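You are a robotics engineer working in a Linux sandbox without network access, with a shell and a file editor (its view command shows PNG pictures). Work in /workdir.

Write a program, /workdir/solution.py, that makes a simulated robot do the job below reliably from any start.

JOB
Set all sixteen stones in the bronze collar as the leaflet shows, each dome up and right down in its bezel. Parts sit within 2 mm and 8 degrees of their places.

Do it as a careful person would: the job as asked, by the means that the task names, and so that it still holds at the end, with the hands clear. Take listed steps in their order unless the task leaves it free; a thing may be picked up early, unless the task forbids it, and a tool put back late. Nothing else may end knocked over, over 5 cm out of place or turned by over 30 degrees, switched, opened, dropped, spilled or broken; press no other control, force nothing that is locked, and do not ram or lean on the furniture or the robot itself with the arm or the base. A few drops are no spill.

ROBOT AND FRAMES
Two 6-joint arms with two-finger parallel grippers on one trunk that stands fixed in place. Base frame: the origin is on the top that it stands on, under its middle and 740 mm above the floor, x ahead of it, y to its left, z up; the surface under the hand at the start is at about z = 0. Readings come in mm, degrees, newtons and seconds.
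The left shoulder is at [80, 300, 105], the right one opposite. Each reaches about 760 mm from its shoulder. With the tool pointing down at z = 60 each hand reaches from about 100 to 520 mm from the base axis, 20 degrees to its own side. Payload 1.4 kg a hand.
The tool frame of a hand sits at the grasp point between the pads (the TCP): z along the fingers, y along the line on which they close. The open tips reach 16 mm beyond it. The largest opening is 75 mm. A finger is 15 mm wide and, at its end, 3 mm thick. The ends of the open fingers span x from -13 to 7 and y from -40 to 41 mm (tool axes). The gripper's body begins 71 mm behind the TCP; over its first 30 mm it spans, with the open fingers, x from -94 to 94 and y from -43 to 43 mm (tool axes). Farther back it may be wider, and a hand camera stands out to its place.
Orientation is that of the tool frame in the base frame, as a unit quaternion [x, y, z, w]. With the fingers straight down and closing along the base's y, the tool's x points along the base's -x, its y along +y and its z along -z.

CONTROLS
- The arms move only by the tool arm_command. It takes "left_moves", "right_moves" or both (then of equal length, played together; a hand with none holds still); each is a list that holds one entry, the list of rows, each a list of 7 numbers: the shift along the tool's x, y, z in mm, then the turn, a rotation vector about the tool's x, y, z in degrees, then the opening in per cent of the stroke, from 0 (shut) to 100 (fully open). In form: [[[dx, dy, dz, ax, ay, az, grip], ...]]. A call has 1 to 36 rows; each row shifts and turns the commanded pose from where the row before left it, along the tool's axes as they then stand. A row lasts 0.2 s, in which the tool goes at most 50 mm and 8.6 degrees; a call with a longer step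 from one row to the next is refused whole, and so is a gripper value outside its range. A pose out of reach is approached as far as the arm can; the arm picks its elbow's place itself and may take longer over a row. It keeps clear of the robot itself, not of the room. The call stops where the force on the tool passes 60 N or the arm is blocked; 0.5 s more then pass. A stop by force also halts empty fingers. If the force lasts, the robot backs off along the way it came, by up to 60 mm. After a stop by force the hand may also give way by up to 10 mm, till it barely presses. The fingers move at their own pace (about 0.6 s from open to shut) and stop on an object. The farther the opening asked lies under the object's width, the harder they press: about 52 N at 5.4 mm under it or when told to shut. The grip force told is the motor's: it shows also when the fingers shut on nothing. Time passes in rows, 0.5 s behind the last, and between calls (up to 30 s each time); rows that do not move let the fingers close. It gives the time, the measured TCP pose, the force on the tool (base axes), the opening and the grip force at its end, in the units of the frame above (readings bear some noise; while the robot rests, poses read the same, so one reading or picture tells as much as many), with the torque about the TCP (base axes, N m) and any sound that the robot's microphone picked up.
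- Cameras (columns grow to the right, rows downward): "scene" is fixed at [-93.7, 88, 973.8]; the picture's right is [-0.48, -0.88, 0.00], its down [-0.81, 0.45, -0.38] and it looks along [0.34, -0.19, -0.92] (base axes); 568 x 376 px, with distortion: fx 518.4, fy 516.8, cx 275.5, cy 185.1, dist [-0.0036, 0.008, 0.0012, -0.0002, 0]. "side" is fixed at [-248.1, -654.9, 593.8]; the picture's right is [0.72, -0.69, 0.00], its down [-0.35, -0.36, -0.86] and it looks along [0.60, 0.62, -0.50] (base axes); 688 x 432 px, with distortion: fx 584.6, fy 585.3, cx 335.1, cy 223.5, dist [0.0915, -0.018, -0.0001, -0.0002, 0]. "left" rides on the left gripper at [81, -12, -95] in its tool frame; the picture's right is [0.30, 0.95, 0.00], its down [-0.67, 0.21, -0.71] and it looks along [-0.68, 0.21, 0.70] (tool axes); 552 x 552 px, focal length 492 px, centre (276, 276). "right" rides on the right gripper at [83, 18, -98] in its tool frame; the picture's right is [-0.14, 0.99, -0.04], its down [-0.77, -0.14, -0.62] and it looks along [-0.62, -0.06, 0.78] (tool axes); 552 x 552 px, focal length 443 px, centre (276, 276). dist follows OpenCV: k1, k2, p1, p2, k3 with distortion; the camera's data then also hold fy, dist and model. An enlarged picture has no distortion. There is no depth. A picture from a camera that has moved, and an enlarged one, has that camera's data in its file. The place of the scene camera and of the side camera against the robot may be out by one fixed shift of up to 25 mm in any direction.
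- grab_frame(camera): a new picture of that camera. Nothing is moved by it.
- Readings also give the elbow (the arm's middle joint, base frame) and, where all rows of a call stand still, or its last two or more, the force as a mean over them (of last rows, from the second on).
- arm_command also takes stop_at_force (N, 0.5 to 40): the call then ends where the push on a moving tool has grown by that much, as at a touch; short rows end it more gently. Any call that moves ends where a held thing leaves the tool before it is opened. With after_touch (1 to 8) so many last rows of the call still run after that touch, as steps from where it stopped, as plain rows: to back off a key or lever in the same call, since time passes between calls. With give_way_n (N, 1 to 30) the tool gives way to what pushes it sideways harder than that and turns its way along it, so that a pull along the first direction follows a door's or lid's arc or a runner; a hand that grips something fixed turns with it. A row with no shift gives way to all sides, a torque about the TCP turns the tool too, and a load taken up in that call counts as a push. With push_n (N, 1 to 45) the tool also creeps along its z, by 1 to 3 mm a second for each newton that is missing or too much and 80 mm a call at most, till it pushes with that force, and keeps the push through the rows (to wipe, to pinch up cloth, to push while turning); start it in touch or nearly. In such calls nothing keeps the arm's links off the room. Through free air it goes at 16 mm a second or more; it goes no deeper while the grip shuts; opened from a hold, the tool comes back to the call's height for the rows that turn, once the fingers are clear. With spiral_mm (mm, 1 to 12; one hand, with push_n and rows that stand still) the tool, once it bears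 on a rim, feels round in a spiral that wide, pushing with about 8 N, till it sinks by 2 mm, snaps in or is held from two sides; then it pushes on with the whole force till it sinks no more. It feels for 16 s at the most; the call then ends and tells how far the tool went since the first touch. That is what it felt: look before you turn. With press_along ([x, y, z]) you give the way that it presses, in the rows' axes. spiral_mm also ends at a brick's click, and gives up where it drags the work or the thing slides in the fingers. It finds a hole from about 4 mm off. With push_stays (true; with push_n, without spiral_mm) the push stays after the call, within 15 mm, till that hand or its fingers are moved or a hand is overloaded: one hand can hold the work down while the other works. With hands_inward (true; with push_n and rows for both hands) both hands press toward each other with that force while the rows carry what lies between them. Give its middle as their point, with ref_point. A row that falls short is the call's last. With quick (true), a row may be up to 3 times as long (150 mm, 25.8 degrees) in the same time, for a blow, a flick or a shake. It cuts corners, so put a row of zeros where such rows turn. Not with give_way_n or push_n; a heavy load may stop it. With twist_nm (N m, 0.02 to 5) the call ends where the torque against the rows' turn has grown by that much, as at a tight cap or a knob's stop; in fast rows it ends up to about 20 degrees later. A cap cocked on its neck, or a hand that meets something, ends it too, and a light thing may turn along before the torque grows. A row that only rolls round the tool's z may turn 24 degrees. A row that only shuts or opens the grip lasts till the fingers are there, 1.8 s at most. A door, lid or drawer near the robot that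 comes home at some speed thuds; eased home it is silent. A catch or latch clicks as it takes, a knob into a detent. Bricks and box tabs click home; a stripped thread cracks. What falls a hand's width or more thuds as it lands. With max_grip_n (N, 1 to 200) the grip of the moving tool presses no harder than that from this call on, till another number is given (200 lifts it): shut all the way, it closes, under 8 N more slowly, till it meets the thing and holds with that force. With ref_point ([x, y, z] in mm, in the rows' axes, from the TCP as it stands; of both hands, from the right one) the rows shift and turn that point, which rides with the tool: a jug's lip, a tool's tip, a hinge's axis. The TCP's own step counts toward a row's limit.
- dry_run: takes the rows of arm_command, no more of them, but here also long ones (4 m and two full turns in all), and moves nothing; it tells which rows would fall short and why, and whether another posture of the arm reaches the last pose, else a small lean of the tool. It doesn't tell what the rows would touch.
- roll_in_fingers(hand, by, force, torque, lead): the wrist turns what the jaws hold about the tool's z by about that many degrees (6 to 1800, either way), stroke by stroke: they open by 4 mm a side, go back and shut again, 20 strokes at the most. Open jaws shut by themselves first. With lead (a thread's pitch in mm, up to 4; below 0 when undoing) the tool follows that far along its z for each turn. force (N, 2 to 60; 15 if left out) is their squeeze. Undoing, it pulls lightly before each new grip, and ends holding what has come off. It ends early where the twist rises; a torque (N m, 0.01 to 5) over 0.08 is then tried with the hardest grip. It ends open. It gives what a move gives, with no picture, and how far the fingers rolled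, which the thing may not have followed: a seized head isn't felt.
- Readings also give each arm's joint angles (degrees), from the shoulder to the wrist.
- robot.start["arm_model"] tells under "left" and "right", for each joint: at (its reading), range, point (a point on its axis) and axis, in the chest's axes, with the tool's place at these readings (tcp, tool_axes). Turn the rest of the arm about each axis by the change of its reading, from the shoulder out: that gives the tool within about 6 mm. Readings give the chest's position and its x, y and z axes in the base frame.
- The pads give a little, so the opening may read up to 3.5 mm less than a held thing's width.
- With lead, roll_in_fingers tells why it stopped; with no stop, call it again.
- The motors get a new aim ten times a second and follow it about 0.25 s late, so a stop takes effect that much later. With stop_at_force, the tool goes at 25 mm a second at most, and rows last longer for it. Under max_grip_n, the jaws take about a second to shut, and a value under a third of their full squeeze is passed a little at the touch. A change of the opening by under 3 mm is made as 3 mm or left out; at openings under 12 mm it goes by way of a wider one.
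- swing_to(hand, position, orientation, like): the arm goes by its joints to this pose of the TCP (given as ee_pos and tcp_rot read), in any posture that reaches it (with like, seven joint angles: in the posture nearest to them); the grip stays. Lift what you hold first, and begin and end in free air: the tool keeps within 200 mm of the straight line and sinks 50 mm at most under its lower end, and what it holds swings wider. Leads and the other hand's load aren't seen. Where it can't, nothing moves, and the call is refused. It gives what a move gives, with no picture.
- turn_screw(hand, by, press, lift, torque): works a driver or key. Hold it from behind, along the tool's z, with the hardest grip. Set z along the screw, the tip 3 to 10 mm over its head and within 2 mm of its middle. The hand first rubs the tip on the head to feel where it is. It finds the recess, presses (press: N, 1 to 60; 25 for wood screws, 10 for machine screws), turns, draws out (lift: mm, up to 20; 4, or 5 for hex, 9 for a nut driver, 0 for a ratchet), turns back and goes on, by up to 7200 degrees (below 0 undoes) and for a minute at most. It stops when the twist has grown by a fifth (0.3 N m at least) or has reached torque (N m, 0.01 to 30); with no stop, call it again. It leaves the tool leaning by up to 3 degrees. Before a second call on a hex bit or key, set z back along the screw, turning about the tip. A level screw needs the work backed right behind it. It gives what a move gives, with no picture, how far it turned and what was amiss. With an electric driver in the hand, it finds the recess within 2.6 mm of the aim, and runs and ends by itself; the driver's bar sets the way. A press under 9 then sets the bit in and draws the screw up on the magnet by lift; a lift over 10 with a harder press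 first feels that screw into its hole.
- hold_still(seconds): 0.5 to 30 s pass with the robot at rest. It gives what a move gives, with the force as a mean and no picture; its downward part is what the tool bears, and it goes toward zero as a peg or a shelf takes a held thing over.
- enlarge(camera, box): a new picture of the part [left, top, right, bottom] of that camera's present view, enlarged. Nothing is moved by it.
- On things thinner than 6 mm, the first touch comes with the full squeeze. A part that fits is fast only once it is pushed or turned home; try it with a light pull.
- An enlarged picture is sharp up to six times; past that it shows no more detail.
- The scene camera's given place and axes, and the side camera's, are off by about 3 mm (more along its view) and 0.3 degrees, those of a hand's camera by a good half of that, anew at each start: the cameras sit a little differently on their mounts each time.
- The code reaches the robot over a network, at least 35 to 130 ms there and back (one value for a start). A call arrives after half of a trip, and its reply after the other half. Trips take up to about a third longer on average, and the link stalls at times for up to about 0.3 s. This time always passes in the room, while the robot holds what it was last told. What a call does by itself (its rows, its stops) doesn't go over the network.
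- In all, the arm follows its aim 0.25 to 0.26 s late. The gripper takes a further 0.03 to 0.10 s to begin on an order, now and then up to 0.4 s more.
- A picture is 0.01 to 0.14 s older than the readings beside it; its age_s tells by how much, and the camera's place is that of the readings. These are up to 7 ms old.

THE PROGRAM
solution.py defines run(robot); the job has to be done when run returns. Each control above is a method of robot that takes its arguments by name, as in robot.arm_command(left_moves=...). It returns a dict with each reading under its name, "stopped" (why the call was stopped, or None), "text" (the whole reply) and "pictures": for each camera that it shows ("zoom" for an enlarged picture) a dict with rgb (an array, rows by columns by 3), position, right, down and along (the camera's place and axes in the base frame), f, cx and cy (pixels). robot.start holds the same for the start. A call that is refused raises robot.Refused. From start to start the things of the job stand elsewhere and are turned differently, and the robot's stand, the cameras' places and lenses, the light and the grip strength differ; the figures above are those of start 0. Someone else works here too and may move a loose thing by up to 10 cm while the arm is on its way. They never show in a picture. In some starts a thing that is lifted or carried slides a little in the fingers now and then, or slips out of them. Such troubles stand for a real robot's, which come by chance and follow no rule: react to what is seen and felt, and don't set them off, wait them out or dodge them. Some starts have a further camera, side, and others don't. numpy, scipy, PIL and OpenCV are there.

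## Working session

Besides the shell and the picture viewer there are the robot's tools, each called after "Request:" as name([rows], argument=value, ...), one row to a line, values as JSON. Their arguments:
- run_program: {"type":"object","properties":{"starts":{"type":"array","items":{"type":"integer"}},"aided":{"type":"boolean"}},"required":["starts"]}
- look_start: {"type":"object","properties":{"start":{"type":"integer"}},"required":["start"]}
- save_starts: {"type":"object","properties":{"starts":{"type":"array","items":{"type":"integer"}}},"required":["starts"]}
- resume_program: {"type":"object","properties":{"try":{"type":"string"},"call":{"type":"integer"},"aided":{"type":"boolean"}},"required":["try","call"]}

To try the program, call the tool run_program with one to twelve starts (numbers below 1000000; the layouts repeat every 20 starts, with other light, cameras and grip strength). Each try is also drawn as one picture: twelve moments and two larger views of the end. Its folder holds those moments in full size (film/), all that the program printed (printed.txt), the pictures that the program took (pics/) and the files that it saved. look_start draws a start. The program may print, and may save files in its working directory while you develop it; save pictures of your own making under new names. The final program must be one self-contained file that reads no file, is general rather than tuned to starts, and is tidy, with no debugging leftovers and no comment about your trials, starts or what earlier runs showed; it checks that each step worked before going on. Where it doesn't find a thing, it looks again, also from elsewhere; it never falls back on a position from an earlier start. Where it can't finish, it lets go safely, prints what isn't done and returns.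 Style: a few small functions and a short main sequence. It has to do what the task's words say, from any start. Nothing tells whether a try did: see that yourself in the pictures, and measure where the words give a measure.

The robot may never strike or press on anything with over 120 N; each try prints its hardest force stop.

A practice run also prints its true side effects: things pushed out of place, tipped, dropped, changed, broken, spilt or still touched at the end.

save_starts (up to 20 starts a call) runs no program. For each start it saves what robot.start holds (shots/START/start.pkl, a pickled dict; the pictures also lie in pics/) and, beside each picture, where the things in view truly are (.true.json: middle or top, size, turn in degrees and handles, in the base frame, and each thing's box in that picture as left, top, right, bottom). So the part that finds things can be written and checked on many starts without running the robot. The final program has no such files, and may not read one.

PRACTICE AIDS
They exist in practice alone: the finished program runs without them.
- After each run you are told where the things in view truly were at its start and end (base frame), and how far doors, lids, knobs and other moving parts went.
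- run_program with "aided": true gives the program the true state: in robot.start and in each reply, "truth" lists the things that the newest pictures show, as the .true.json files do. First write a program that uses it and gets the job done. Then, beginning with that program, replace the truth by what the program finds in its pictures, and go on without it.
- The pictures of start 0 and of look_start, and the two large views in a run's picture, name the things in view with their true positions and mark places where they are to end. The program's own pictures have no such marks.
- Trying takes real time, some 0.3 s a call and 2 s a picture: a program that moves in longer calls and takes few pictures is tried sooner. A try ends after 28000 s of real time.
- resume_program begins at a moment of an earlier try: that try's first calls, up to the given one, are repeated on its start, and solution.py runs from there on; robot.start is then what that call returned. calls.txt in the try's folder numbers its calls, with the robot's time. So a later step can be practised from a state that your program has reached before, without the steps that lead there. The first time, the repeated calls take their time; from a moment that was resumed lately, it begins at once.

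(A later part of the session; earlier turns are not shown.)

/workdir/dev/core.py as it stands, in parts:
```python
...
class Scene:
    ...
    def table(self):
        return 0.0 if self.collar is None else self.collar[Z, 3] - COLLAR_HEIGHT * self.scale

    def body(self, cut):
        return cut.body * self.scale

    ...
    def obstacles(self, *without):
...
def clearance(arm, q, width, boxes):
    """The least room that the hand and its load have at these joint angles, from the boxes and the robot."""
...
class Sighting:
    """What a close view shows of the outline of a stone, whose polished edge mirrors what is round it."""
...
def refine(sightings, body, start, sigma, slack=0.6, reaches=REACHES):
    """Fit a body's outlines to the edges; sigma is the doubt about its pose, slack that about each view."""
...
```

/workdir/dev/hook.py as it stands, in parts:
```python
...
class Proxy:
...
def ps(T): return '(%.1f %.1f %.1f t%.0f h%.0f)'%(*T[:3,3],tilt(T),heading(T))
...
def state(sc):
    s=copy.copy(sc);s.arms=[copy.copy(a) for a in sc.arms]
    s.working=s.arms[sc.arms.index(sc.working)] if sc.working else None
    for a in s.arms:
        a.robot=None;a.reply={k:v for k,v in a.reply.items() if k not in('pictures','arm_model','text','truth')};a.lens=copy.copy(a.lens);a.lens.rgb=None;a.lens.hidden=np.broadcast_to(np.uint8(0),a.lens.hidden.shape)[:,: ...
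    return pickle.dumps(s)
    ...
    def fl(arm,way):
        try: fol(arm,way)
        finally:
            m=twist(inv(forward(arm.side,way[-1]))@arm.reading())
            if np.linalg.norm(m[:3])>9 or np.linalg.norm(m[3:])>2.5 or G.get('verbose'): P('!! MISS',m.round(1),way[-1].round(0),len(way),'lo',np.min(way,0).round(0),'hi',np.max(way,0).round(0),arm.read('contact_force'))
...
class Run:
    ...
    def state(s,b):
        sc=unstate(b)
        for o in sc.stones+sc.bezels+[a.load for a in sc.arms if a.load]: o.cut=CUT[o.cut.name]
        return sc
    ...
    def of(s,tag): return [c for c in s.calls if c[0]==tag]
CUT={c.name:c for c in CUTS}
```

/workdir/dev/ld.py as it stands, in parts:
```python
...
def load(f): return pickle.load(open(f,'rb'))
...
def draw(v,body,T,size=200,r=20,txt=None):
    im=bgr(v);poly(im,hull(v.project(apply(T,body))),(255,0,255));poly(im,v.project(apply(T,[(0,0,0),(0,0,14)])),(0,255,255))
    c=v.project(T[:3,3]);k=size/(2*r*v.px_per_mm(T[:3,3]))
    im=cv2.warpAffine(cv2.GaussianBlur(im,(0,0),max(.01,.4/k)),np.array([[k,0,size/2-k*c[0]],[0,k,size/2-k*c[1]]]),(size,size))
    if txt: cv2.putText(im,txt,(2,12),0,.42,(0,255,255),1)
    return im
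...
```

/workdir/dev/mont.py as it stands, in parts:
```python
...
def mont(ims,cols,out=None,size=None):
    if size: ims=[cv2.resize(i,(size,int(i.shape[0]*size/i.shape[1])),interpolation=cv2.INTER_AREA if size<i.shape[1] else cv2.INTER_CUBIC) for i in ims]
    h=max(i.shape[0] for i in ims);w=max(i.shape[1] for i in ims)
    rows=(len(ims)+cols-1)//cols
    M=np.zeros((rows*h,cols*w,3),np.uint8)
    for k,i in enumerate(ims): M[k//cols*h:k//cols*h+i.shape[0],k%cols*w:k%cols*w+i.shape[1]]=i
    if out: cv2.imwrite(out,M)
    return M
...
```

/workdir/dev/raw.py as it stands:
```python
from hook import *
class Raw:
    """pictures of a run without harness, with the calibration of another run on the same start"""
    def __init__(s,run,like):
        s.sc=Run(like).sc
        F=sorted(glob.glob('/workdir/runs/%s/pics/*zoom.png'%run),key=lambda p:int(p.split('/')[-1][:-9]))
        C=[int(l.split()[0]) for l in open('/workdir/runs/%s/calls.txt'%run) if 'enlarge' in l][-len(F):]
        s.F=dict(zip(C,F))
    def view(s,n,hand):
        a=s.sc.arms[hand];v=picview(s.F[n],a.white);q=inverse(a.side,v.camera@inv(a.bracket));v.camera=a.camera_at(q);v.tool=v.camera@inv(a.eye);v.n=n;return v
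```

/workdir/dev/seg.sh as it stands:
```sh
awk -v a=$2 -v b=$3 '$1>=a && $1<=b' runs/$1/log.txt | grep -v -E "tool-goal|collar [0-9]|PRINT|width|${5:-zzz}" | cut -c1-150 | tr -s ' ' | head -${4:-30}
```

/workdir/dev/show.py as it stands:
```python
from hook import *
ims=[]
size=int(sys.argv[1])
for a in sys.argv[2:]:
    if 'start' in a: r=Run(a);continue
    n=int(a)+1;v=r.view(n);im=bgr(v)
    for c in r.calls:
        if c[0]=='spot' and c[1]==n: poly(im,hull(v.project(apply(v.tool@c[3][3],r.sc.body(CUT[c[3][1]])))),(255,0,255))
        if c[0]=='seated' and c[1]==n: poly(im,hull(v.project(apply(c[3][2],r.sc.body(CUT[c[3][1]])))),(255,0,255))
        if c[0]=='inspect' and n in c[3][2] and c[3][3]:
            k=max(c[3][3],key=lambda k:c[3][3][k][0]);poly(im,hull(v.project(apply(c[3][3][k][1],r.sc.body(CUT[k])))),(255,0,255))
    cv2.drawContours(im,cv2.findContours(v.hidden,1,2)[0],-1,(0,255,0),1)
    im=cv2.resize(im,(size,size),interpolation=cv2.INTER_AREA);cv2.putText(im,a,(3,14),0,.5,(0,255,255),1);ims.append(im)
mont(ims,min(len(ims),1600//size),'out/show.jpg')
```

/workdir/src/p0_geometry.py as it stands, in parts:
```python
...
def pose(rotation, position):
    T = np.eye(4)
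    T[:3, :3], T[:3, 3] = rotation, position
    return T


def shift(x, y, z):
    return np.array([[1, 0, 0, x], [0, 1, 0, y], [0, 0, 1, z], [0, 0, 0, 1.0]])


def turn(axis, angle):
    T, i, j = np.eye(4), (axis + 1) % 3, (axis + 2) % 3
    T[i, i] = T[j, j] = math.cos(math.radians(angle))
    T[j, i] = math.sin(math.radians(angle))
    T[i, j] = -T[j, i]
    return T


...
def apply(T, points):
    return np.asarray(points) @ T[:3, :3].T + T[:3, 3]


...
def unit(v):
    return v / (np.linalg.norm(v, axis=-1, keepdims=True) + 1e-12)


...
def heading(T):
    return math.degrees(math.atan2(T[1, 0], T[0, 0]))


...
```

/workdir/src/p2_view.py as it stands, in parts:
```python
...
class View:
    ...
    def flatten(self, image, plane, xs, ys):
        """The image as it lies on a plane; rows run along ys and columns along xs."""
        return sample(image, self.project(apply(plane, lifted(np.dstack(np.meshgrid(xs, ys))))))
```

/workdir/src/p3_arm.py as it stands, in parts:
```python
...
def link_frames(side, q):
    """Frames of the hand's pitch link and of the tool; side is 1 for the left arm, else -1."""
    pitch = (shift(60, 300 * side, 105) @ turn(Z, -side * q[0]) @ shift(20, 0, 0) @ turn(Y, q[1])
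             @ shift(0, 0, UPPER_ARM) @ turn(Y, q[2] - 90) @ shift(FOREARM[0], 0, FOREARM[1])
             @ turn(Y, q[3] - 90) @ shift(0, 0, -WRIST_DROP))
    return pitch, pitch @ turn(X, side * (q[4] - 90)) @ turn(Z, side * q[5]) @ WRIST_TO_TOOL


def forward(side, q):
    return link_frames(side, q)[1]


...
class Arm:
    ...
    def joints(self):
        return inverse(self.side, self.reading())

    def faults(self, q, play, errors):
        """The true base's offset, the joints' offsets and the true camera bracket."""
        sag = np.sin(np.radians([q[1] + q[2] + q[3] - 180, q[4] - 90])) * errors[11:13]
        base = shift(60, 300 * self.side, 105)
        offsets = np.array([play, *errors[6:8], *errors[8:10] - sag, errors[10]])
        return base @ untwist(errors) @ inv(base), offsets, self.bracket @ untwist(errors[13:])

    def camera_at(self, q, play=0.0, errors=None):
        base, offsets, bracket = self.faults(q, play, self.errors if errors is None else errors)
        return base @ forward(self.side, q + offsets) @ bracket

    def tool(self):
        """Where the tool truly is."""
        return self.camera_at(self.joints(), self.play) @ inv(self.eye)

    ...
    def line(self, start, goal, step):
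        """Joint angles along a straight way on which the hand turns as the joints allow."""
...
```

```bash
cd /workdir && sh dev/seg.sh 031_start244 125 200 20; sed -n '160,190p' runs/031_start244/calls.txt | tr '\n' ';'; echo; sh dev/seg.sh 031_start244 1195 1260 20; echo;  sh dev/seg.sh 031_start247 835 935 30; echo; sh dev/seg.sh 031_start247 1298 1350 14; ls runs/031_start244/film
```

```text
 128 131 9 cal 0.926 (303.8 20.2 21.0 t0 h-176) [array([-3.06, 1.26, 3.35]), array([-0.97, 0.25, -1.61])] (26, 0.77)
 150 157 16 leaflet ['how', 'amb', 'lap', 'mal', 'tur', 'mal', 'car', 'ame'] [array([1.1 , 1.01, 0.89], dtype=float32), array([1.07, 1.01, 0.92], 
 180 199 16 !! FORCE right [-10.3, 20.0, -8.1]
 180 199 16 !! MISS [ 13.7 -43.6 -12.3 6. -0.2 1.2] [-51. 16. 73. 84. 61. 93.] 16 lo [-51. -12. 73. 78. 61. 7.] hi [-34. 16. 104
 180 199 16 !! TROUBLE take_stock a move fell short
160 172.0 s arm_command;161 173.1 s hold_still;162 173.2 s enlarge;163 173.3 s dry_run;164 175.2 s arm_command;165 176.2 s hold_still;166 176.3 s enlarge;167 176.6 s dry_run;168 180.4 s arm_command;169 180.5 s dry_run;170 186.1 s arm_command;171 187.2 s hold_still;172 187.2 s enlarge;173 187.5 s dry_run;174 188.5 s arm_command;175 189.6 s hold_still;176 189.6 s enlarge;177 189.8 s dry_run;178 195.6 s arm_command;179 195.6 s dry_run;180 199.6 s arm_command;181 199.8 s dry_run;182 202.4 s arm_command;183 203.5 s hold_still;184 203.6 s enlarge;185 203.7 s dry_run;186 205.5 s arm_command;187 206.6 s hold_still;188 206.7 s enlarge;189 206.8 s dry_run;190 209.6 s arm_command;
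1201 1570 134 seated carne-oval 0.65 fl 0.18 seen 0.70 [ 0. 0. 0. 0. -0.1 -0.2]
1201 1570 134 == advance 14 ameth-oval
1201 1570 134 pick left ameth-oval (439.8 427.5 1.0 t2 h85) slant 0 w 15 cost 22/10
1209 1585 134 spot lying 0.84 seen 1.00 [ 1. 0.2 36.5] d [ 0.3 -0.2 -0.3] [ 0. -0. -1.]
1214 1590 134 !! TROUBLE pick the fingers did not get round the stone
1214 1590 134 recover
1216 1594 134 !! MISS [ 0.8 -0.7 9.1 0.1 0.5 0.1] [-13. 42. 59. 79. 92. -21.] 8 lo [-13. 41. 59. 68. 92. -21.] hi [-13. 42. 70. 79. 
1221 1603 135 collar stays
1221 1603 135 == advance 14 ameth-oval
1221 1603 135 find_again amethyst [439.8 427.53 0.98]
1234 1623 137 inspect ameth OK 3 oval (439.3 427.1 1.6 t0 h83) h9.5 d2 0.74 lead 0.43
1234 1623 137 pick left ameth-oval (439.3 427.1 1.6 t0 h83) slant 5 w 22 cost 24/22
1239 1629 137 spot lying 0.87 seen 1.00 [ 2.5 -0.8 35.3] d [-0.1 -1. -0.3] [0. 0. 0.]
1246 1637 137 spot held 0.90 seen 0.57 [ 0.6 0. 16.1] d [-0.1 0. 0.7] [ 0. -0. -0.]
1246 1637 137 set
1252 1647 137 spot held 0.96 seen 0.57 [ 0.8 -0.1 15.8] d [ 0.2 -0.1 -0.3] [ 0. 0. -0.]
1257 1651 137 spot held 0.98 seen 0.57 [ 0.9 -0.1 15.6] d [ 0.2 -0. -0.2] [ 0. 0. -0.]

 839 1141 104 spot lying 0.95 seen 1.00 [ 0.4 0.7 38.8] d [ 0.4 -0. -0.2] [ 0. 0. -0.]
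 850 1153 104 spot held 0.56 seen 0.33 [-0.9 -0.1 15. ] d [-1.1 -0.1 -0.8] [0. 0. 0.]
 850 1153 104 set
 855 1159 104 spot held 0.49 seen 0.33 [-0.8 -0.2 14.8] d [ 0. -0.1 -0.2] [0. 0. 0.]
 860 1163 104 spot held 0.57 seen 0.35 [-0.7 -0.3 14.7] d [ 0.1 -0.1 -0.1] [ 0. 0. -0.]
 866 1169 104 let_go (344.0 -182.9 37.7 t0 h-75) off [-0.3 -0.13 1.1 ] [1.9, 0.4, 3.7]
 873 1176 104 !! NOT SEATED malac-cabo 0.17 fl 0.07 seen 0.65 [ 0.1 -0.4 -0.1 -0. -0.1 -0. ]
 873 1176 104 examine_bezel malac-cabo
 879 1181 105 !! NOT SEATED malac-cabo 0.30 fl 0.37 seen 0.60 [ 0.1 -0.6 0. 0.3 0.1 -0. ]
 884 1187 105 !! NOT SEATED malac-cabo 0.11 fl -0.08 seen 0.61 [ 0. -0.2 -0.1 -0. -0. -0. ]
 889 1196 105 !! NOT SEATED malac-cabo 0.16 fl -0.14 seen 0.60 [ 0.1 0. 0. 0. -0.1 0. ]
 901 1213 108 inspect malac OK 3 cabo (345.5 -184.0 39.1 t41 h-39) h38.6 d4 0.73 lead 0.37
 901 1213 108 !! UNSET
 901 1213 108 == advance 6 malac-cabo
 901 1213 108 pick right malac-cabo (345.5 -184.0 39.1 t41 h-39) slant 30 w 14 cost 44/40
 906 1220 108 spot lying 0.93 seen 1.00 [-2.5 -0.3 37. ] d [ 0.5 -0.1 -0.1] [ 0. -0. -1.]
 914 1229 108 spot held 0.97 seen 0.40 [ 1.3 0. 14.4] d [ 0.3 0. -0. ] [ 0. -0. -0.]
 914 1229 108 put_down
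 919 1235 108 let_go (350.7 -109.7 35.0 t0 h3) off [-0.4, 0.1, 1.4]
 922 1239 108 at [ 350. -110. 34.96]
 922 1239 108 == advance 6 malac-cabo
 922 1239 108 find_again malachite [ 350. -110. 34.96]
 935 1256 111 inspect malac OK 3 cabo (349.9 -110.2 36.1 t0 h5) h35.6 d1 0.86 lead 0.23
 935 1256 111 pick right malac-cabo (349.9 -110.2 36.1 t0 h5) slant 0 w 14 cost 9/8

1298 1671 122 let_go (359.8 -26.2 37.1 t0 h0) off [ 0.39 -0.06 0.44] [0.3, 1.3, 1.7]
1305 1677 122 seated carne-oval 0.67 fl -0.25 seen 0.68 [-0.1 -0.1 -0. -0.1 0. -0.4]
1305 1677 122 == advance 15 carne-oval
1305 1677 122 pick right carne-oval (328.9 -439.3 8.2 t1 h-72) slant 5 w 22 cost 29/22
1312 1687 123 spot lying 0.96 seen 0.78 [ 2.6 0.8 38.1] d [-0.7 1.3 0.2] [-0. -0. -0.]
1317 1692 123 !! TROUBLE pick the fingers did not get round the stone
1317 1692 123 recover
1319 1695 123 !! MISS [ 2.1 0.1 9.3 0.4 0.3 -0. ] [-31. 10. 102. 64. 96. 41.] 8 lo [-31. 10. 102. 51. 96. 41.] hi [-31. 13. 111. 64. 
1324 1705 123 collar stays
1324 1705 123 == advance 15 carne-oval
1324 1705 123 find_again carnelian [ 328.86 -439.32 8.16]
1336 1720 125 inspect carne OK 3 oval (329.1 -439.0 8.4 t2 h-73) h7.9 d1 0.79 lead 0.24
1336 1720 125 pick right carne-oval (329.1 -439.0 8.4 t2 h-73) slant 5 w 22 cost 42/22
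1341 1727 125 spot lying 0.95 seen 0.76 [ 3.3 0.4 36.1] d [-1. 0.5 0.2] [ 0. -0. -1.]
00_0s.png
01_51s.png
02_104s.png
03_156s.png
04_251s.png
05_404s.png
06_628s.png
07_822s.png
08_1016s.png
09_1187s.png
10_1464s.png
11_1778s.png
```

```bash
cd /workdir && python dev/show.py 320 031_start247 839 850 860 873 1312 && cp out/show.jpg out/a.jpg && python dev/show.py 400 031_start244 176 184 188 1209; ls runs/031_start244; cat > dev/t63.py <<'E'
from raw import *
r=Run('031_start244');c=r.of('stock')[1];sc=r.state(c[2]);a=sc.arms[1]
print(sc.working.hand,[x.joints() for x in sc.arms],ps(a.tool()),a.reply)
q=np.array([-51,16,73,84,61,93.]);print(ps(forward(-1,q)),ps(link_frames(-1,q)[0]),a.camera_at(q)[:3,3]);print(ps(inv(sc.leaflet[0])),sc.leaflet[1])
for qq in(q,a.joints()): print([round(clearance(a,qq,75,[b])) for b in sc.obstacles()])
print([(t['name'],t.get('middle'),t.get('size')) for t in r.d['truth0'] if 'leaf' in t['name']] if r.d['truth0'] else '')
E
python dev/t63.py
```

```text
calls.txt
film
film.png
final0.jpg
inspect0.jpg
inspect1.jpg
log.pkl
log.txt
pics
printed.txt
solution.py
spot0.jpg
spot1.jpg
right [array([-27.33, -14.59, 106.  ,  71.99,  90.46,  -0.87]), array([-49.84,  12.49,  74.46,  92.13,  61.21,  92.93])] (372.1 -468.8 246.1 t149 h44) {'stopped': None, 'clock': 199.6, 'left_ee_pos': [260.2, 405.7, 171.6], 'left_tcp_rot': [-0.226, 0.963, 0.04, 0.139], 'left_contact_force': [-1.4, -1.5, -1.2], 'left_wrist_torque': [-0.04, -0.01, 0.0], 'left_width': 75.0, 'left_finger_force': 0.2, 'left_joint angles': [-27.3, -14.6, 0.0, 106.0, 72.0, 90.5, -0.9], 'left_elbow': [18.9, 278.9, 361.0], 'right_ee_pos': [359.6, -471.1, 237.2], 'right_tcp_rot': [0.917, 0.311, 0.234, -0.084], 'right_contact_force': [-10.3, 20.0, -8.1], 'right_wrist_torque': [0.69, 0.65, -0.02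], 'right_width': 75.0, 'right_finger_force': 0.2, 'right_joint angles': [-49.8, 12.5, 0.0, 74.4, 92.2, 61.3, 93.0], 'right_elbow': [109.9, -359.1, 363.2], "right joints allow a turn about the tool's z of": [20.0, -40.0], 'the right forearm leant on something, up to 43 N': '', 'chest position': [-0.1, 0.0, 105.0], 'chest axes': [[1.0, 0.0, 0.0001], [0.0, 1.0, -0.0001], [-0.0001, 0.0001, 1.0]], 'hardest press of base, trunk or arm so far': '43 N'}
(381.0 -507.3 226.7 t150 h39) (277.6 -568.7 349.6 t7 h-51) [ 404.2  -480.05  364.8 ]
(663.5 96.2 83.0 t60 h-84) [213.  155.   76.5]
[169, 169, 169, 169, 169, 169, 169, 169, 169, 169, 169, 169, 169, 169, 169, 169, 169, 169, 169, 169, 169, 169, 169]
[160, 160, 160, 160, 160, 160, 160, 160, 160, 160, 160, 160, 160, 160, 160, 160, 160, 160, 160, 160, 160, 160, 160]
```

View /workdir/out/a.jpg

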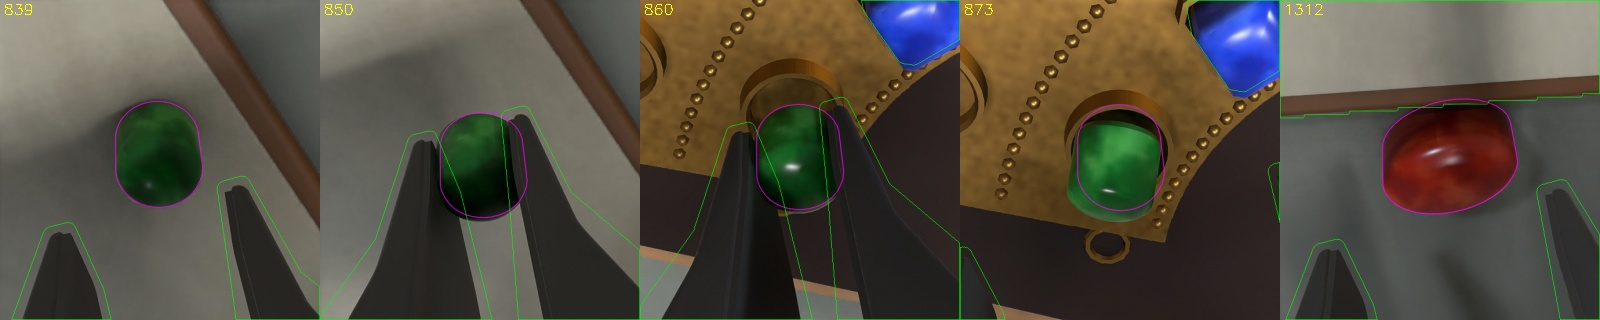

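View /workdir/out/show.jpg

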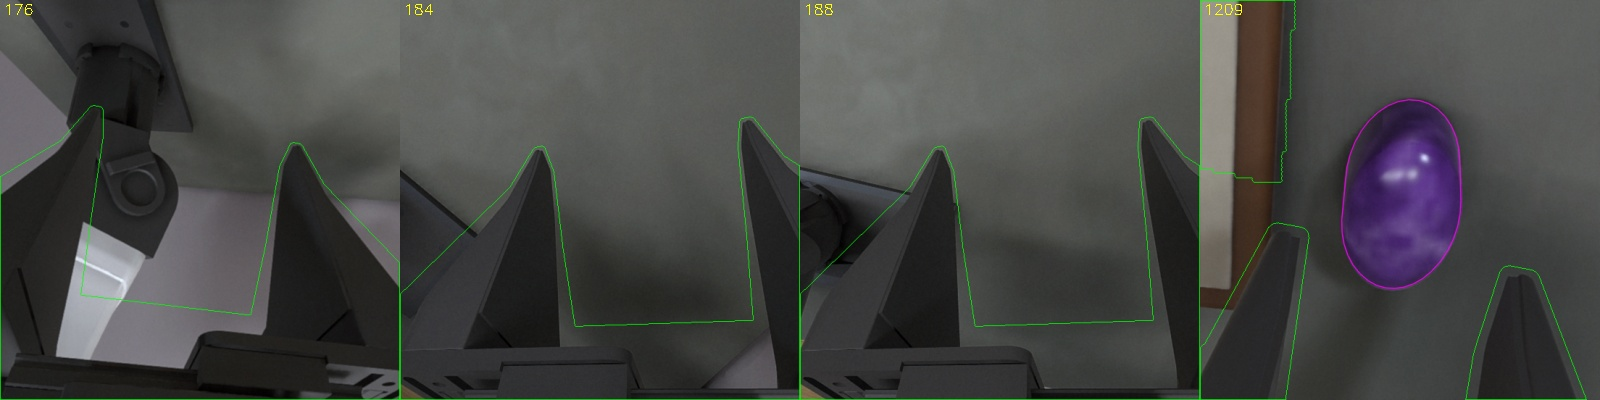

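```bash
cd /workdir && cat > dev/t64.py <<'E'
from raw import *
import sys
for f in sorted(glob.glob('/workdir/runs/%s_*/log.pkl'%sys.argv[1])):
    try: d=load(f);S=[(c[1],c[2]) for c in d['calls'] if c[2]]+[(9999,d['scene'])];L=[]
    except Exception as e: continue
    for n,b in S:
        for a in pickle.loads(b).arms:
            for k,v in a.reply.items():
                if not k.startswith(('left_','right_','chest','clock','stopped')) and 'joints allow' not in k and (k,v) not in [x[1:] for x in L]: L.append((n,k,v))
    if L: print(f.split('/')[-2],L)
E
python dev/t64.py '0[123]?'
```

```text
010_start9 [(1584, 'stops so far', '1, the hardest at 60 N')]
014_start11 [(985, 'right hand out of reach, approached as far as the arm can', 'row 14 (row 14: joint 4 at its end (1 is at the shoulder); short by 17.0 mm and 8.0 degrees)'), (1010, 'right hand out of reach, approached as far as the arm can', 'row 23 (row 23: joint 6 at its end (1 is at the shoulder); short by 6.0 mm and 2.0 degrees)'), (1055, 'right hand out of reach, approached as far as the arm can', 'row 12 (row 12: joint 4 at its end (1 is at the shoulder); short by 16.0 mm and 8.0 degrees)'), (1075, 'right hand out of reach, approached as far as the arm can', 'row 14 (row 14: joint 4 at its end (1 is at the shoulder); short by 12.0 mm and 5.0 degrees)'), (1379, 'right hand out of reach, approached as far as the arm can', 'row 12 (row 12: joint 4 at its end (1 is at the shoulder); short by 6.0 mm and 3.0 degrees)'), (1438, 'right hand out of reach, approached as far as the arm can', 'row 13 (row 13: joint 4 at its end (1 is at the shoulder); short by 16.0 mm and 8.0 degrees)'), (1476, 'right hand out of reach, approached as far as the arm can', 'row 14 (row 14: joint 4 at its end (1 is at the shoulder); short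 by 6.0 mm and 3.0 degrees)'), (1533, 'right hand out of reach, approached as far as the arm can', 'row 21 (row 21: joint 6 at its end (1 is at the shoulder); short by 6.0 mm and 2.0 degrees)'), (1580, 'right hand out of reach, approached as far as the arm can', 'row 14 (row 14: joint 4 at its end (1 is at the shoulder); short by 7.0 mm and 3.0 degrees)')]
015_start11 [(9999, 'right hand out of reach, approached as far as the arm can', 'row 14 (row 14: joint 4 at its end (1 is at the shoulder); short by 12.0 mm and 5.0 degrees)')]
020_start37 [(909, 'stops so far', '1, the hardest at 62 N')]
028_start203 [(1232, 'right hand out of reach, approached as far as the arm can', 'row 1 (row 1: joint 4 at its end (1 is at the shoulder); short by 5.0 mm and 1.0 degrees)')]
031_start244 [(180, 'the right forearm leant on something, up to 43 N', ''), (180, 'hardest press of base, trunk or arm so far', '43 N')]
```

View /workdir/runs/031_start244/film.png

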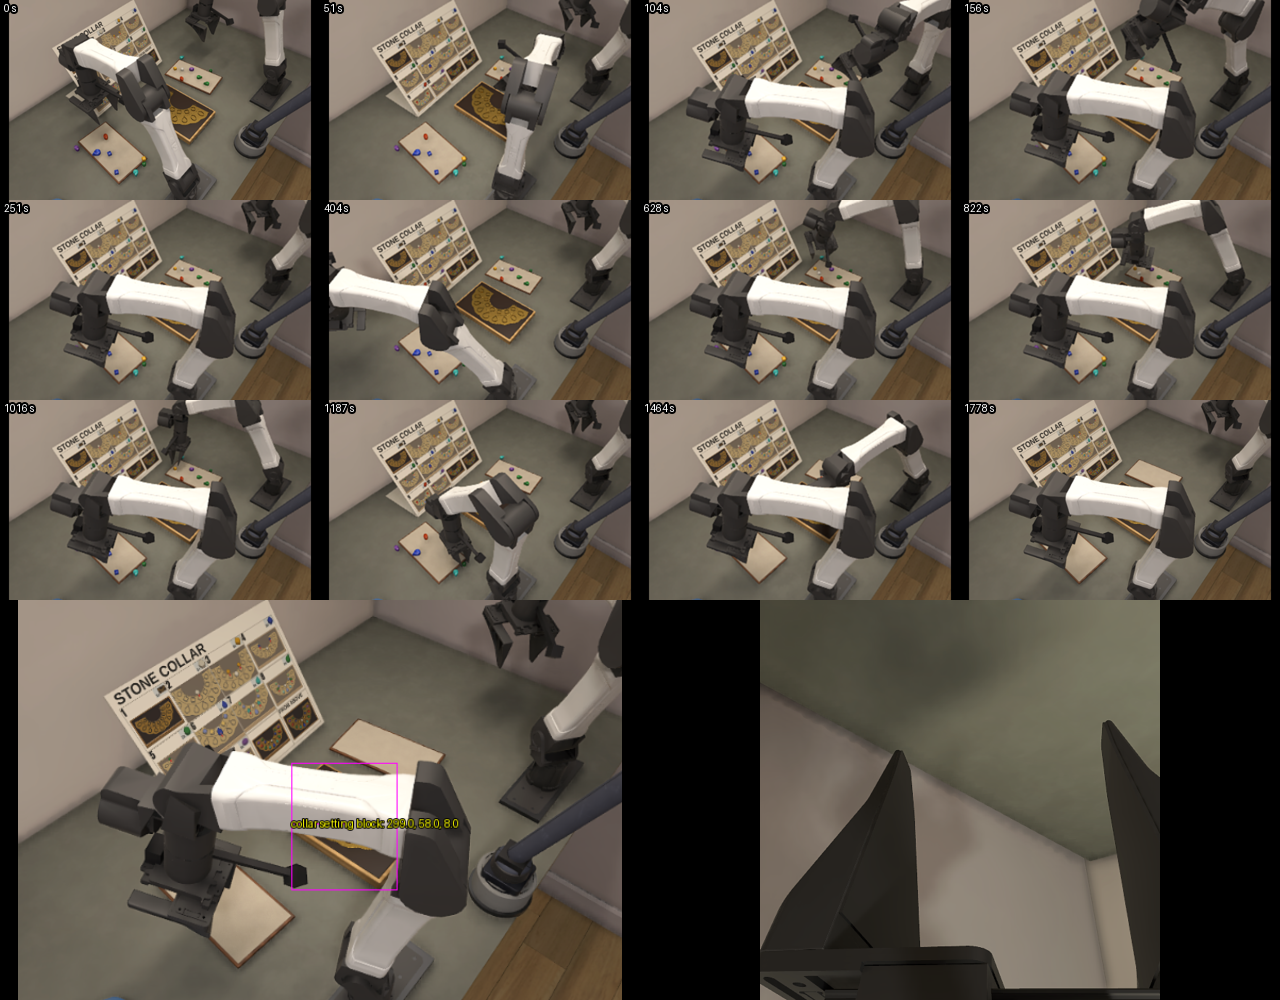

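```bash
cd /workdir && cat > dev/t65.py <<'E'
from raw import *
import re
R={}
for f in sorted(glob.glob('/workdir/runs/0[23]?_*/log.pkl')):
    n=f.split('/')[-2]
    if n[:3] in('024','026','028','030','031'): R[int(n.split('start')[1])%20]=n
ims=[];fl=[]
xs,ys=np.arange(-200,1000,7.5),np.arange(-1200,1200,7.5)
for k,n in sorted(R.items()):
    r=Run(n);sc=r.sc;L=[];st=r.of('stock')[0][1]
    for m in r.V:
        if m>st+130 or 'kind' in r.V[m] or m<20: continue
        v=r.view(m)
        if v.f>700: continue
        pl=shift(0,0,sc.table());im=v.flatten(v.rgb,pl,xs,ys);ok=v.flatten(np.float32(v.hidden==0),pl,xs,ys)>.99;im[~ok]=np.nan;L.append(im)
    im=np.nan_to_num(np.nanmedian(L,0)).transpose(1,0,2)[::-1,::-1,::-1];im=np.ascontiguousarray(np.clip(im*1.3,0,255).astype(np.uint8))
    for y in(-800,-600,600,800): cv2.line(im,(int((1200-y)/7.5),0),(int((1200-y)/7.5),160),(0,255,255))
    T=inv(sc.leaflet[0]);cv2.putText(im,'%s %.0f %.0f %.0f'%(n[9:],T[0,3],T[1,3],heading(T)+90),(90,150),0,.45,(0,255,0));ims.append(im)
    fl.append(cv2.resize(cv2.imread(r.dir+'/film/00_0s.png'),(320,212)))
mont(ims,5,'out/show.jpg');mont(fl,5,'out/a.jpg')
E
python dev/t65.py 2>&1 | grep -v -i "warn\|nanmedian"
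```

```text
(no output)
```

View /workdir/out/show.jpg

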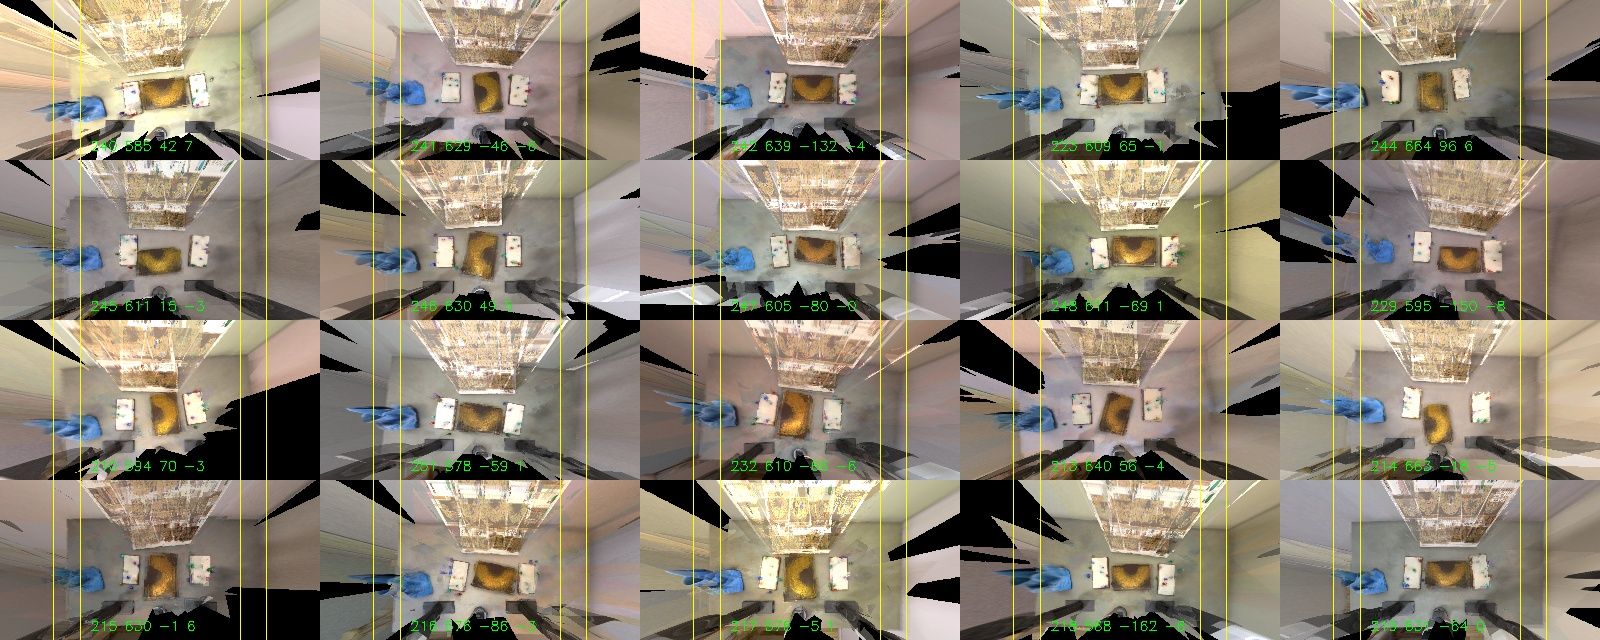

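View /workdir/out/a.jpg

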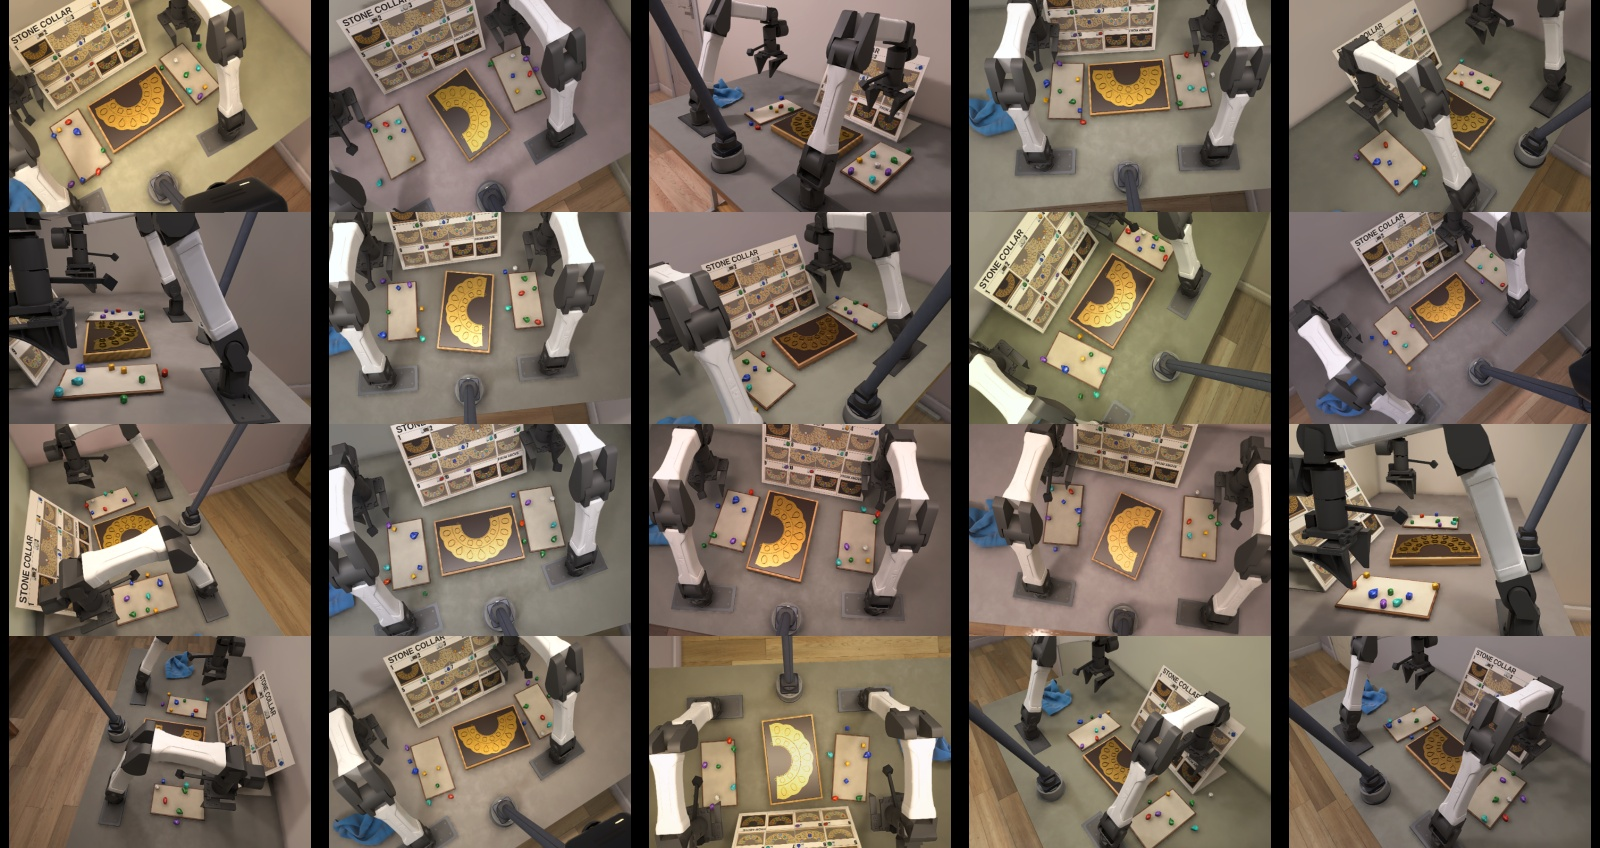

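```bash
cd /workdir && cat > dev/t66.py <<'E'
from raw import *
r=Run('031_start244');sc=r.state(r.of('stock')[1][2]);a=sc.arms[1];q=a.joints();base=a.faults(q,0,a.errors)[0]
p=link_frames(-1,q)[0];print(apply(p,[(0,0,0),(65,0,0),(0,0,74)])[:,1]-[45,48,55],apply(base@p,[(0,0,0),(65,0,0),(0,0,74)])[:,1]-[45,48,55])
r=Run('031_start247');sc=r.sc;ims=[];body=sc.body(ROUND)
for c in r.of('spot'):
    if 845<c[1]<865 or 910<c[1]<918:
        k,cn,e,f,s0,held=c[3];v=r.view(c[1]);s=Sighting(v,k,(v.tool@f)[:3,3]);ims.append(draw(v,body*0.001,v.tool@f,400,16,str(c[1])))
        pv=v.tool@shift(*f[:3,3]);F=[(refine([s],apply(pose(f[:3,:3],0),body),pv@shift(x,0,z)@turn(Y,p),(.6,.2,.6,.5,1.2,1),.01),p) for p in range(-180,180,10) for x in(-3,-1.5,0,1.5) for z in (0,)]
        F.sort(key=lambda x:-x[0].score);print(c[1],v.e['width'],[(round(float(x.score),2),p,(inv(pv)@x.pose)[:3,3].round(1)) for x,p in F[:4]])
mont(ims,4,'out/show.jpg')
E
python dev/t66.py; sh dev/seg.sh 031_start247 828 840; grep "inspect malac OK . cabo" runs/031_start247/log.txt; sed -n '840,851p' runs/031_start247/calls.txt | tr '\n' ';'
```

```text
[-589.33 -642.   -598.42] [-581.2  -632.41 -589.48]
851 12.5 [(0.72, -170, array([ 1.5, -0. , -0.1])), (0.56, -60, array([ 1.5,  0. , -0. ])), (0.55, 100, array([-0.2, -0. , -0.2])), (0.55, 120, array([0.1, 0. , 0.1]))]
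856 12.5 [(0.58, -80, array([ 1.5,  0. , -0. ])), (0.57, -90, array([ 1.6, -0. , -0. ])), (0.56, -170, array([1.4, 0. , 0. ])), (0.54, 100, array([-0.2,  0. , -0.1]))]
861 12.5 [(0.59, 10, array([ 0.3, -0. , -0.8])), (0.58, -80, array([ 1.4,  0. , -0. ])), (0.57, 90, array([-0.2, -0. , -0.2])), (0.57, 10, array([-0.2, -0. , -0.2]))]
915 12.7 [(0.88, 0, array([ 0.1,  0. , -0.1])), (0.67, -130, array([1.9, 0. , 0.3])), (0.66, -130, array([1.4, 0. , 1. ])), (0.65, -180, array([1.8, 0. , 0.2]))]
 834 1134 104 seated malac-cabo 0.60 fl 0.54 seen 0.65 [ 0.1 -0.1 0. 0.1 0. -0.1]
 834 1134 104 == advance 6 malac-cabo
 834 1134 104 pick right malac-cabo (298.7 100.3 16.8 t0 h65) slant 0 w 14 cost 13/8
 839 1141 104 spot lying 0.95 seen 1.00 [ 0.4 0.7 38.8] d [ 0.4 -0. -0.2] [ 0. 0. -0.]
 369  509   46   inspect malac OK 3 cabo (298.7 100.3 16.8 t0 h65) h16.2 d9 0.71 lead 0.40
 411  583   59   inspect malac OK 3 cabo (361.2 -344.9 17.3 t1 h123) h16.8 d1 0.82 lead 0.20
 901 1213  108     inspect malac OK 3 cabo (345.5 -184.0 39.1 t41 h-39) h38.6 d4 0.73 lead 0.37
 935 1256  111    inspect malac OK 3 cabo (349.9 -110.2 36.1 t0 h5) h35.6 d1 0.86 lead 0.23
840 1142.6 s arm_command;841 1143.6 s arm_command;842 1144.6 s arm_command;843 1145.7 s arm_command;844 1146.7 s arm_command;845 1147.7 s arm_command;846 1148.7 s arm_command;847 1150.5 s arm_command;848 1152.1 s arm_command;849 1153.2 s hold_still;850 1153.3 s enlarge;851 1153.5 s dry_run;
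```

View /workdir/out/show.jpg

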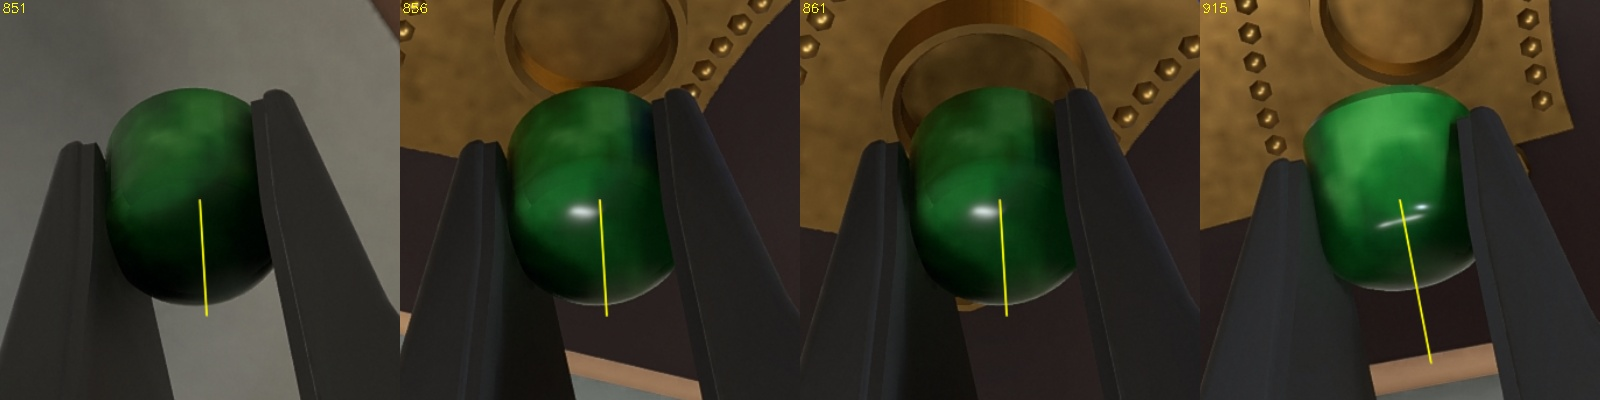

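```bash
cd /workdir && cat > dev/t67.py <<'E'
import os;os.environ['OMP_NUM_THREADS']=os.environ['OPENBLAS_NUM_THREADS']='1'
from raw import *
from multiprocessing import Pool
cv2.setNumThreads(1)
def job(name):
    r=Run(name);sc=r.sc;out=[]
    for c in r.of('spot'):
        k,cn,e,f,s0,held=c[3];v=r.view(c[1]);s=Sighting(v,k,(v.tool@f)[:3,3]);body=sc.body(CUT[cn])
        ray=unit(((f-v.arm.eye)[:3,3])*(1,1-held,1));pv=v.tool@shift(*f[:3,3])
        F=[refine([s],apply(pose(f[:3,:3],0),body),pv@shift(*d*ray),(6,.2 if held else 6,6,.5,1.2,1),.01,(1.2,.8,.48,.48,.48)) for d in(-5,0,5)]
        F0=refine([s],apply(pose(f[:3,:3],0),body),pv,(.3,.2,.3,.5,1.2,1),.01,(1.2,.8,.48,.48,.48))
        b=max(F,key=lambda x:x.score);out.append(dict(run=name,n=c[1],kind=k,cut=cn,held=held,s0=s0,s1=F0.score,s=b.score,d=(inv(pv)@b.pose)[:3,3]@ray,hand=v.arm.hand,seen=b.seen))
    return out
if __name__=='__main__':
    names=[f.split('/')[-2] for f in sorted(glob.glob('/workdir/runs/03[01]_*/log.pkl'))]
    with Pool(2) as P_: D=sum(P_.map(job,names,1),[])
    pickle.dump(D,open('out/depth.pkl','wb'))
    for d in D:
        if d['run']=='031_start247' and 835<d['n']<920 or d['run']=='030_start223' and 720<d['n']<810: print({k:round(float(v),2) if isinstance(v,float) else v for k,v in d.items()})
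    for held in(0,1):
        for key in sorted({(d['kind'],d['cut']) for d in D}): print(held,key,np.percentile([d['d'] for d in D if (d['kind'],d['cut'])==key and d['held']==held],[0,5,25,50,75,95,100]).round(1),np.percentile([d['s0'] for d in D if (d['kind'],d['cut'])==key and d['held']==held],[0,5,50]))
E
python dev/t67.py
```

```text
{'run': '030_start223', 'n': 727, 'kind': 'malachite', 'cut': 'cabochon', 'held': False, 's0': 0.88, 's1': 0.78, 's': 0.77, 'd': 0.2, 'hand': 'left', 'seen': 1.0}
{'run': '030_start223', 'n': 734, 'kind': 'malachite', 'cut': 'cabochon', 'held': True, 's0': 0.87, 's1': 0.87, 's': 0.88, 'd': 0.13, 'hand': 'left', 'seen': 0.44}
{'run': '030_start223', 'n': 739, 'kind': 'malachite', 'cut': 'cabochon', 'held': True, 's0': 0.96, 's1': 0.91, 's': 0.97, 'd': -0.6, 'hand': 'left', 'seen': 0.44}
{'run': '030_start223', 'n': 744, 'kind': 'malachite', 'cut': 'cabochon', 'held': True, 's0': 0.81, 's1': 0.8, 's': 0.82, 'd': -0.65, 'hand': 'left', 'seen': 0.44}
{'run': '030_start223', 'n': 790, 'kind': 'malachite', 'cut': 'cabochon', 'held': False, 's0': 0.72, 's1': 0.63, 's': 0.61, 'd': -0.43, 'hand': 'left', 'seen': 1.0}
{'run': '030_start223', 'n': 797, 'kind': 'malachite', 'cut': 'cabochon', 'held': True, 's0': 0.67, 's1': 0.67, 's': 0.67, 'd': 0.44, 'hand': 'left', 'seen': 0.47}
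{'run': '030_start223', 'n': 802, 'kind': 'malachite', 'cut': 'cabochon', 'held': True, 's0': 0.77, 's1': 0.76, 's': 0.77, 'd': -0.52, 'hand': 'left', 'seen': 0.47}
{'run': '030_start223', 'n': 807, 'kind': 'malachite', 'cut': 'cabochon', 'held': True, 's0': 0.65, 's1': 0.65, 's': 0.65, 'd': -0.42, 'hand': 'left', 'seen': 0.47}
{'run': '031_start247', 'n': 840, 'kind': 'malachite', 'cut': 'cabochon', 'held': False, 's0': 0.95, 's1': 0.91, 's': 0.92, 'd': -0.37, 'hand': 'right', 'seen': 1.0}
{'run': '031_start247', 'n': 851, 'kind': 'malachite', 'cut': 'cabochon', 'held': True, 's0': 0.56, 's1': 0.38, 's': 0.84, 'd': -3.72, 'hand': 'right', 'seen': 0.34}
{'run': '031_start247', 'n': 856, 'kind': 'malachite', 'cut': 'cabochon', 'held': True, 's0': 0.49, 's1': 0.45, 's': 0.68, 'd': -4.2, 'hand': 'right', 'seen': 0.31}
{'run': '031_start247', 'n': 861, 'kind': 'malachite', 'cut': 'cabochon', 'held': True, 's0': 0.57, 's1': 0.52, 's': 0.64, 'd': -3.54, 'hand': 'right', 'seen': 0.33}
{'run': '031_start247', 'n': 907, 'kind': 'malachite', 'cut': 'cabochon', 'held': False, 's0': 0.93, 's1': 0.86, 's': 0.91, 'd': -1.09, 'hand': 'right', 'seen': 1.0}
{'run': '031_start247', 'n': 915, 'kind': 'malachite', 'cut': 'cabochon', 'held': True, 's0': 0.97, 's1': 0.94, 's': 0.95, 'd': -0.66, 'hand': 'right', 'seen': 0.41}
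0 ('amber', 'square') [-1.9 -1.6 -0.8  0.   0.4  1.7  2.3] [0.85 0.87 0.93]
0 ('amethyst', 'oval') [-2.3 -1.1 -0.6 -0.   0.5  0.7  0.9] [0.8  0.83 0.89]
0 ('carnelian', 'oval') [-1.6 -1.2 -0.3  0.2  0.7  1.3  1.9] [0.82 0.84 0.92]
0 ('howlite', 'hexagon') [-0.9 -0.3 -0.1  0.1  0.3  0.6  1.3] [0.79 0.83 0.95]
0 ('lapis', 'large drop') [-1.  -0.8 -0.2  0.1  0.2  0.5  0.8] [0.84 0.88 0.92]
0 ('lapis', 'square') [-2.  -1.2 -0.5  0.   0.4  0.8  1.4] [0.84 0.87 0.93]
0 ('malachite', 'cabochon') [-5.  -2.3 -1.  -0.4  0.3  1.   1.4] [0.02 0.78 0.9 ]
0 ('malachite', 'drop') [-1.7 -1.4 -0.3  0.4  0.9  1.6  3.4] [0.68 0.79 0.89]
0 ('turquoise', 'drop') [-2.  -0.7 -0.3  0.   0.3  1.1  4. ] [0.66 0.84 0.93]
1 ('amber', 'square') [-4.  -1.6 -0.7 -0.4  0.1  1.2  3. ] [0.55 0.63 0.9 ]
1 ('amethyst', 'oval') [-2.6 -0.9 -0.6 -0.4  0.1  0.7  5.6] [0.6  0.74 0.93]
1 ('carnelian', 'oval') [-1.7 -0.8 -0.5 -0.3  0.1  0.6  1.5] [0.69 0.75 0.93]
1 ('howlite', 'hexagon') [-1.  -0.7 -0.5 -0.2  0.   1.2  2.3] [0.67 0.76 0.96]
1 ('lapis', 'large drop') [-1.1 -0.8 -0.5 -0.3 -0.   0.3  0.4] [0.61 0.76 0.94]
1 ('lapis', 'square') [-2.6 -1.5 -0.8 -0.5  0.1  0.7  2.2] [0.64 0.76 0.94]
1 ('malachite', 'cabochon') [-4.2 -1.3 -0.8 -0.4  0.   0.7  1.6] [0.33 0.58 0.91]
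1 ('malachite', 'drop') [-2.2 -1.1 -0.5 -0.1  0.3  0.9  2. ] [0.41 0.53 0.81]
1 ('turquoise', 'drop') [-4.1 -1.  -0.5 -0.2  0.2  0.9  1.4] [0.48 0.72 0.93]
```

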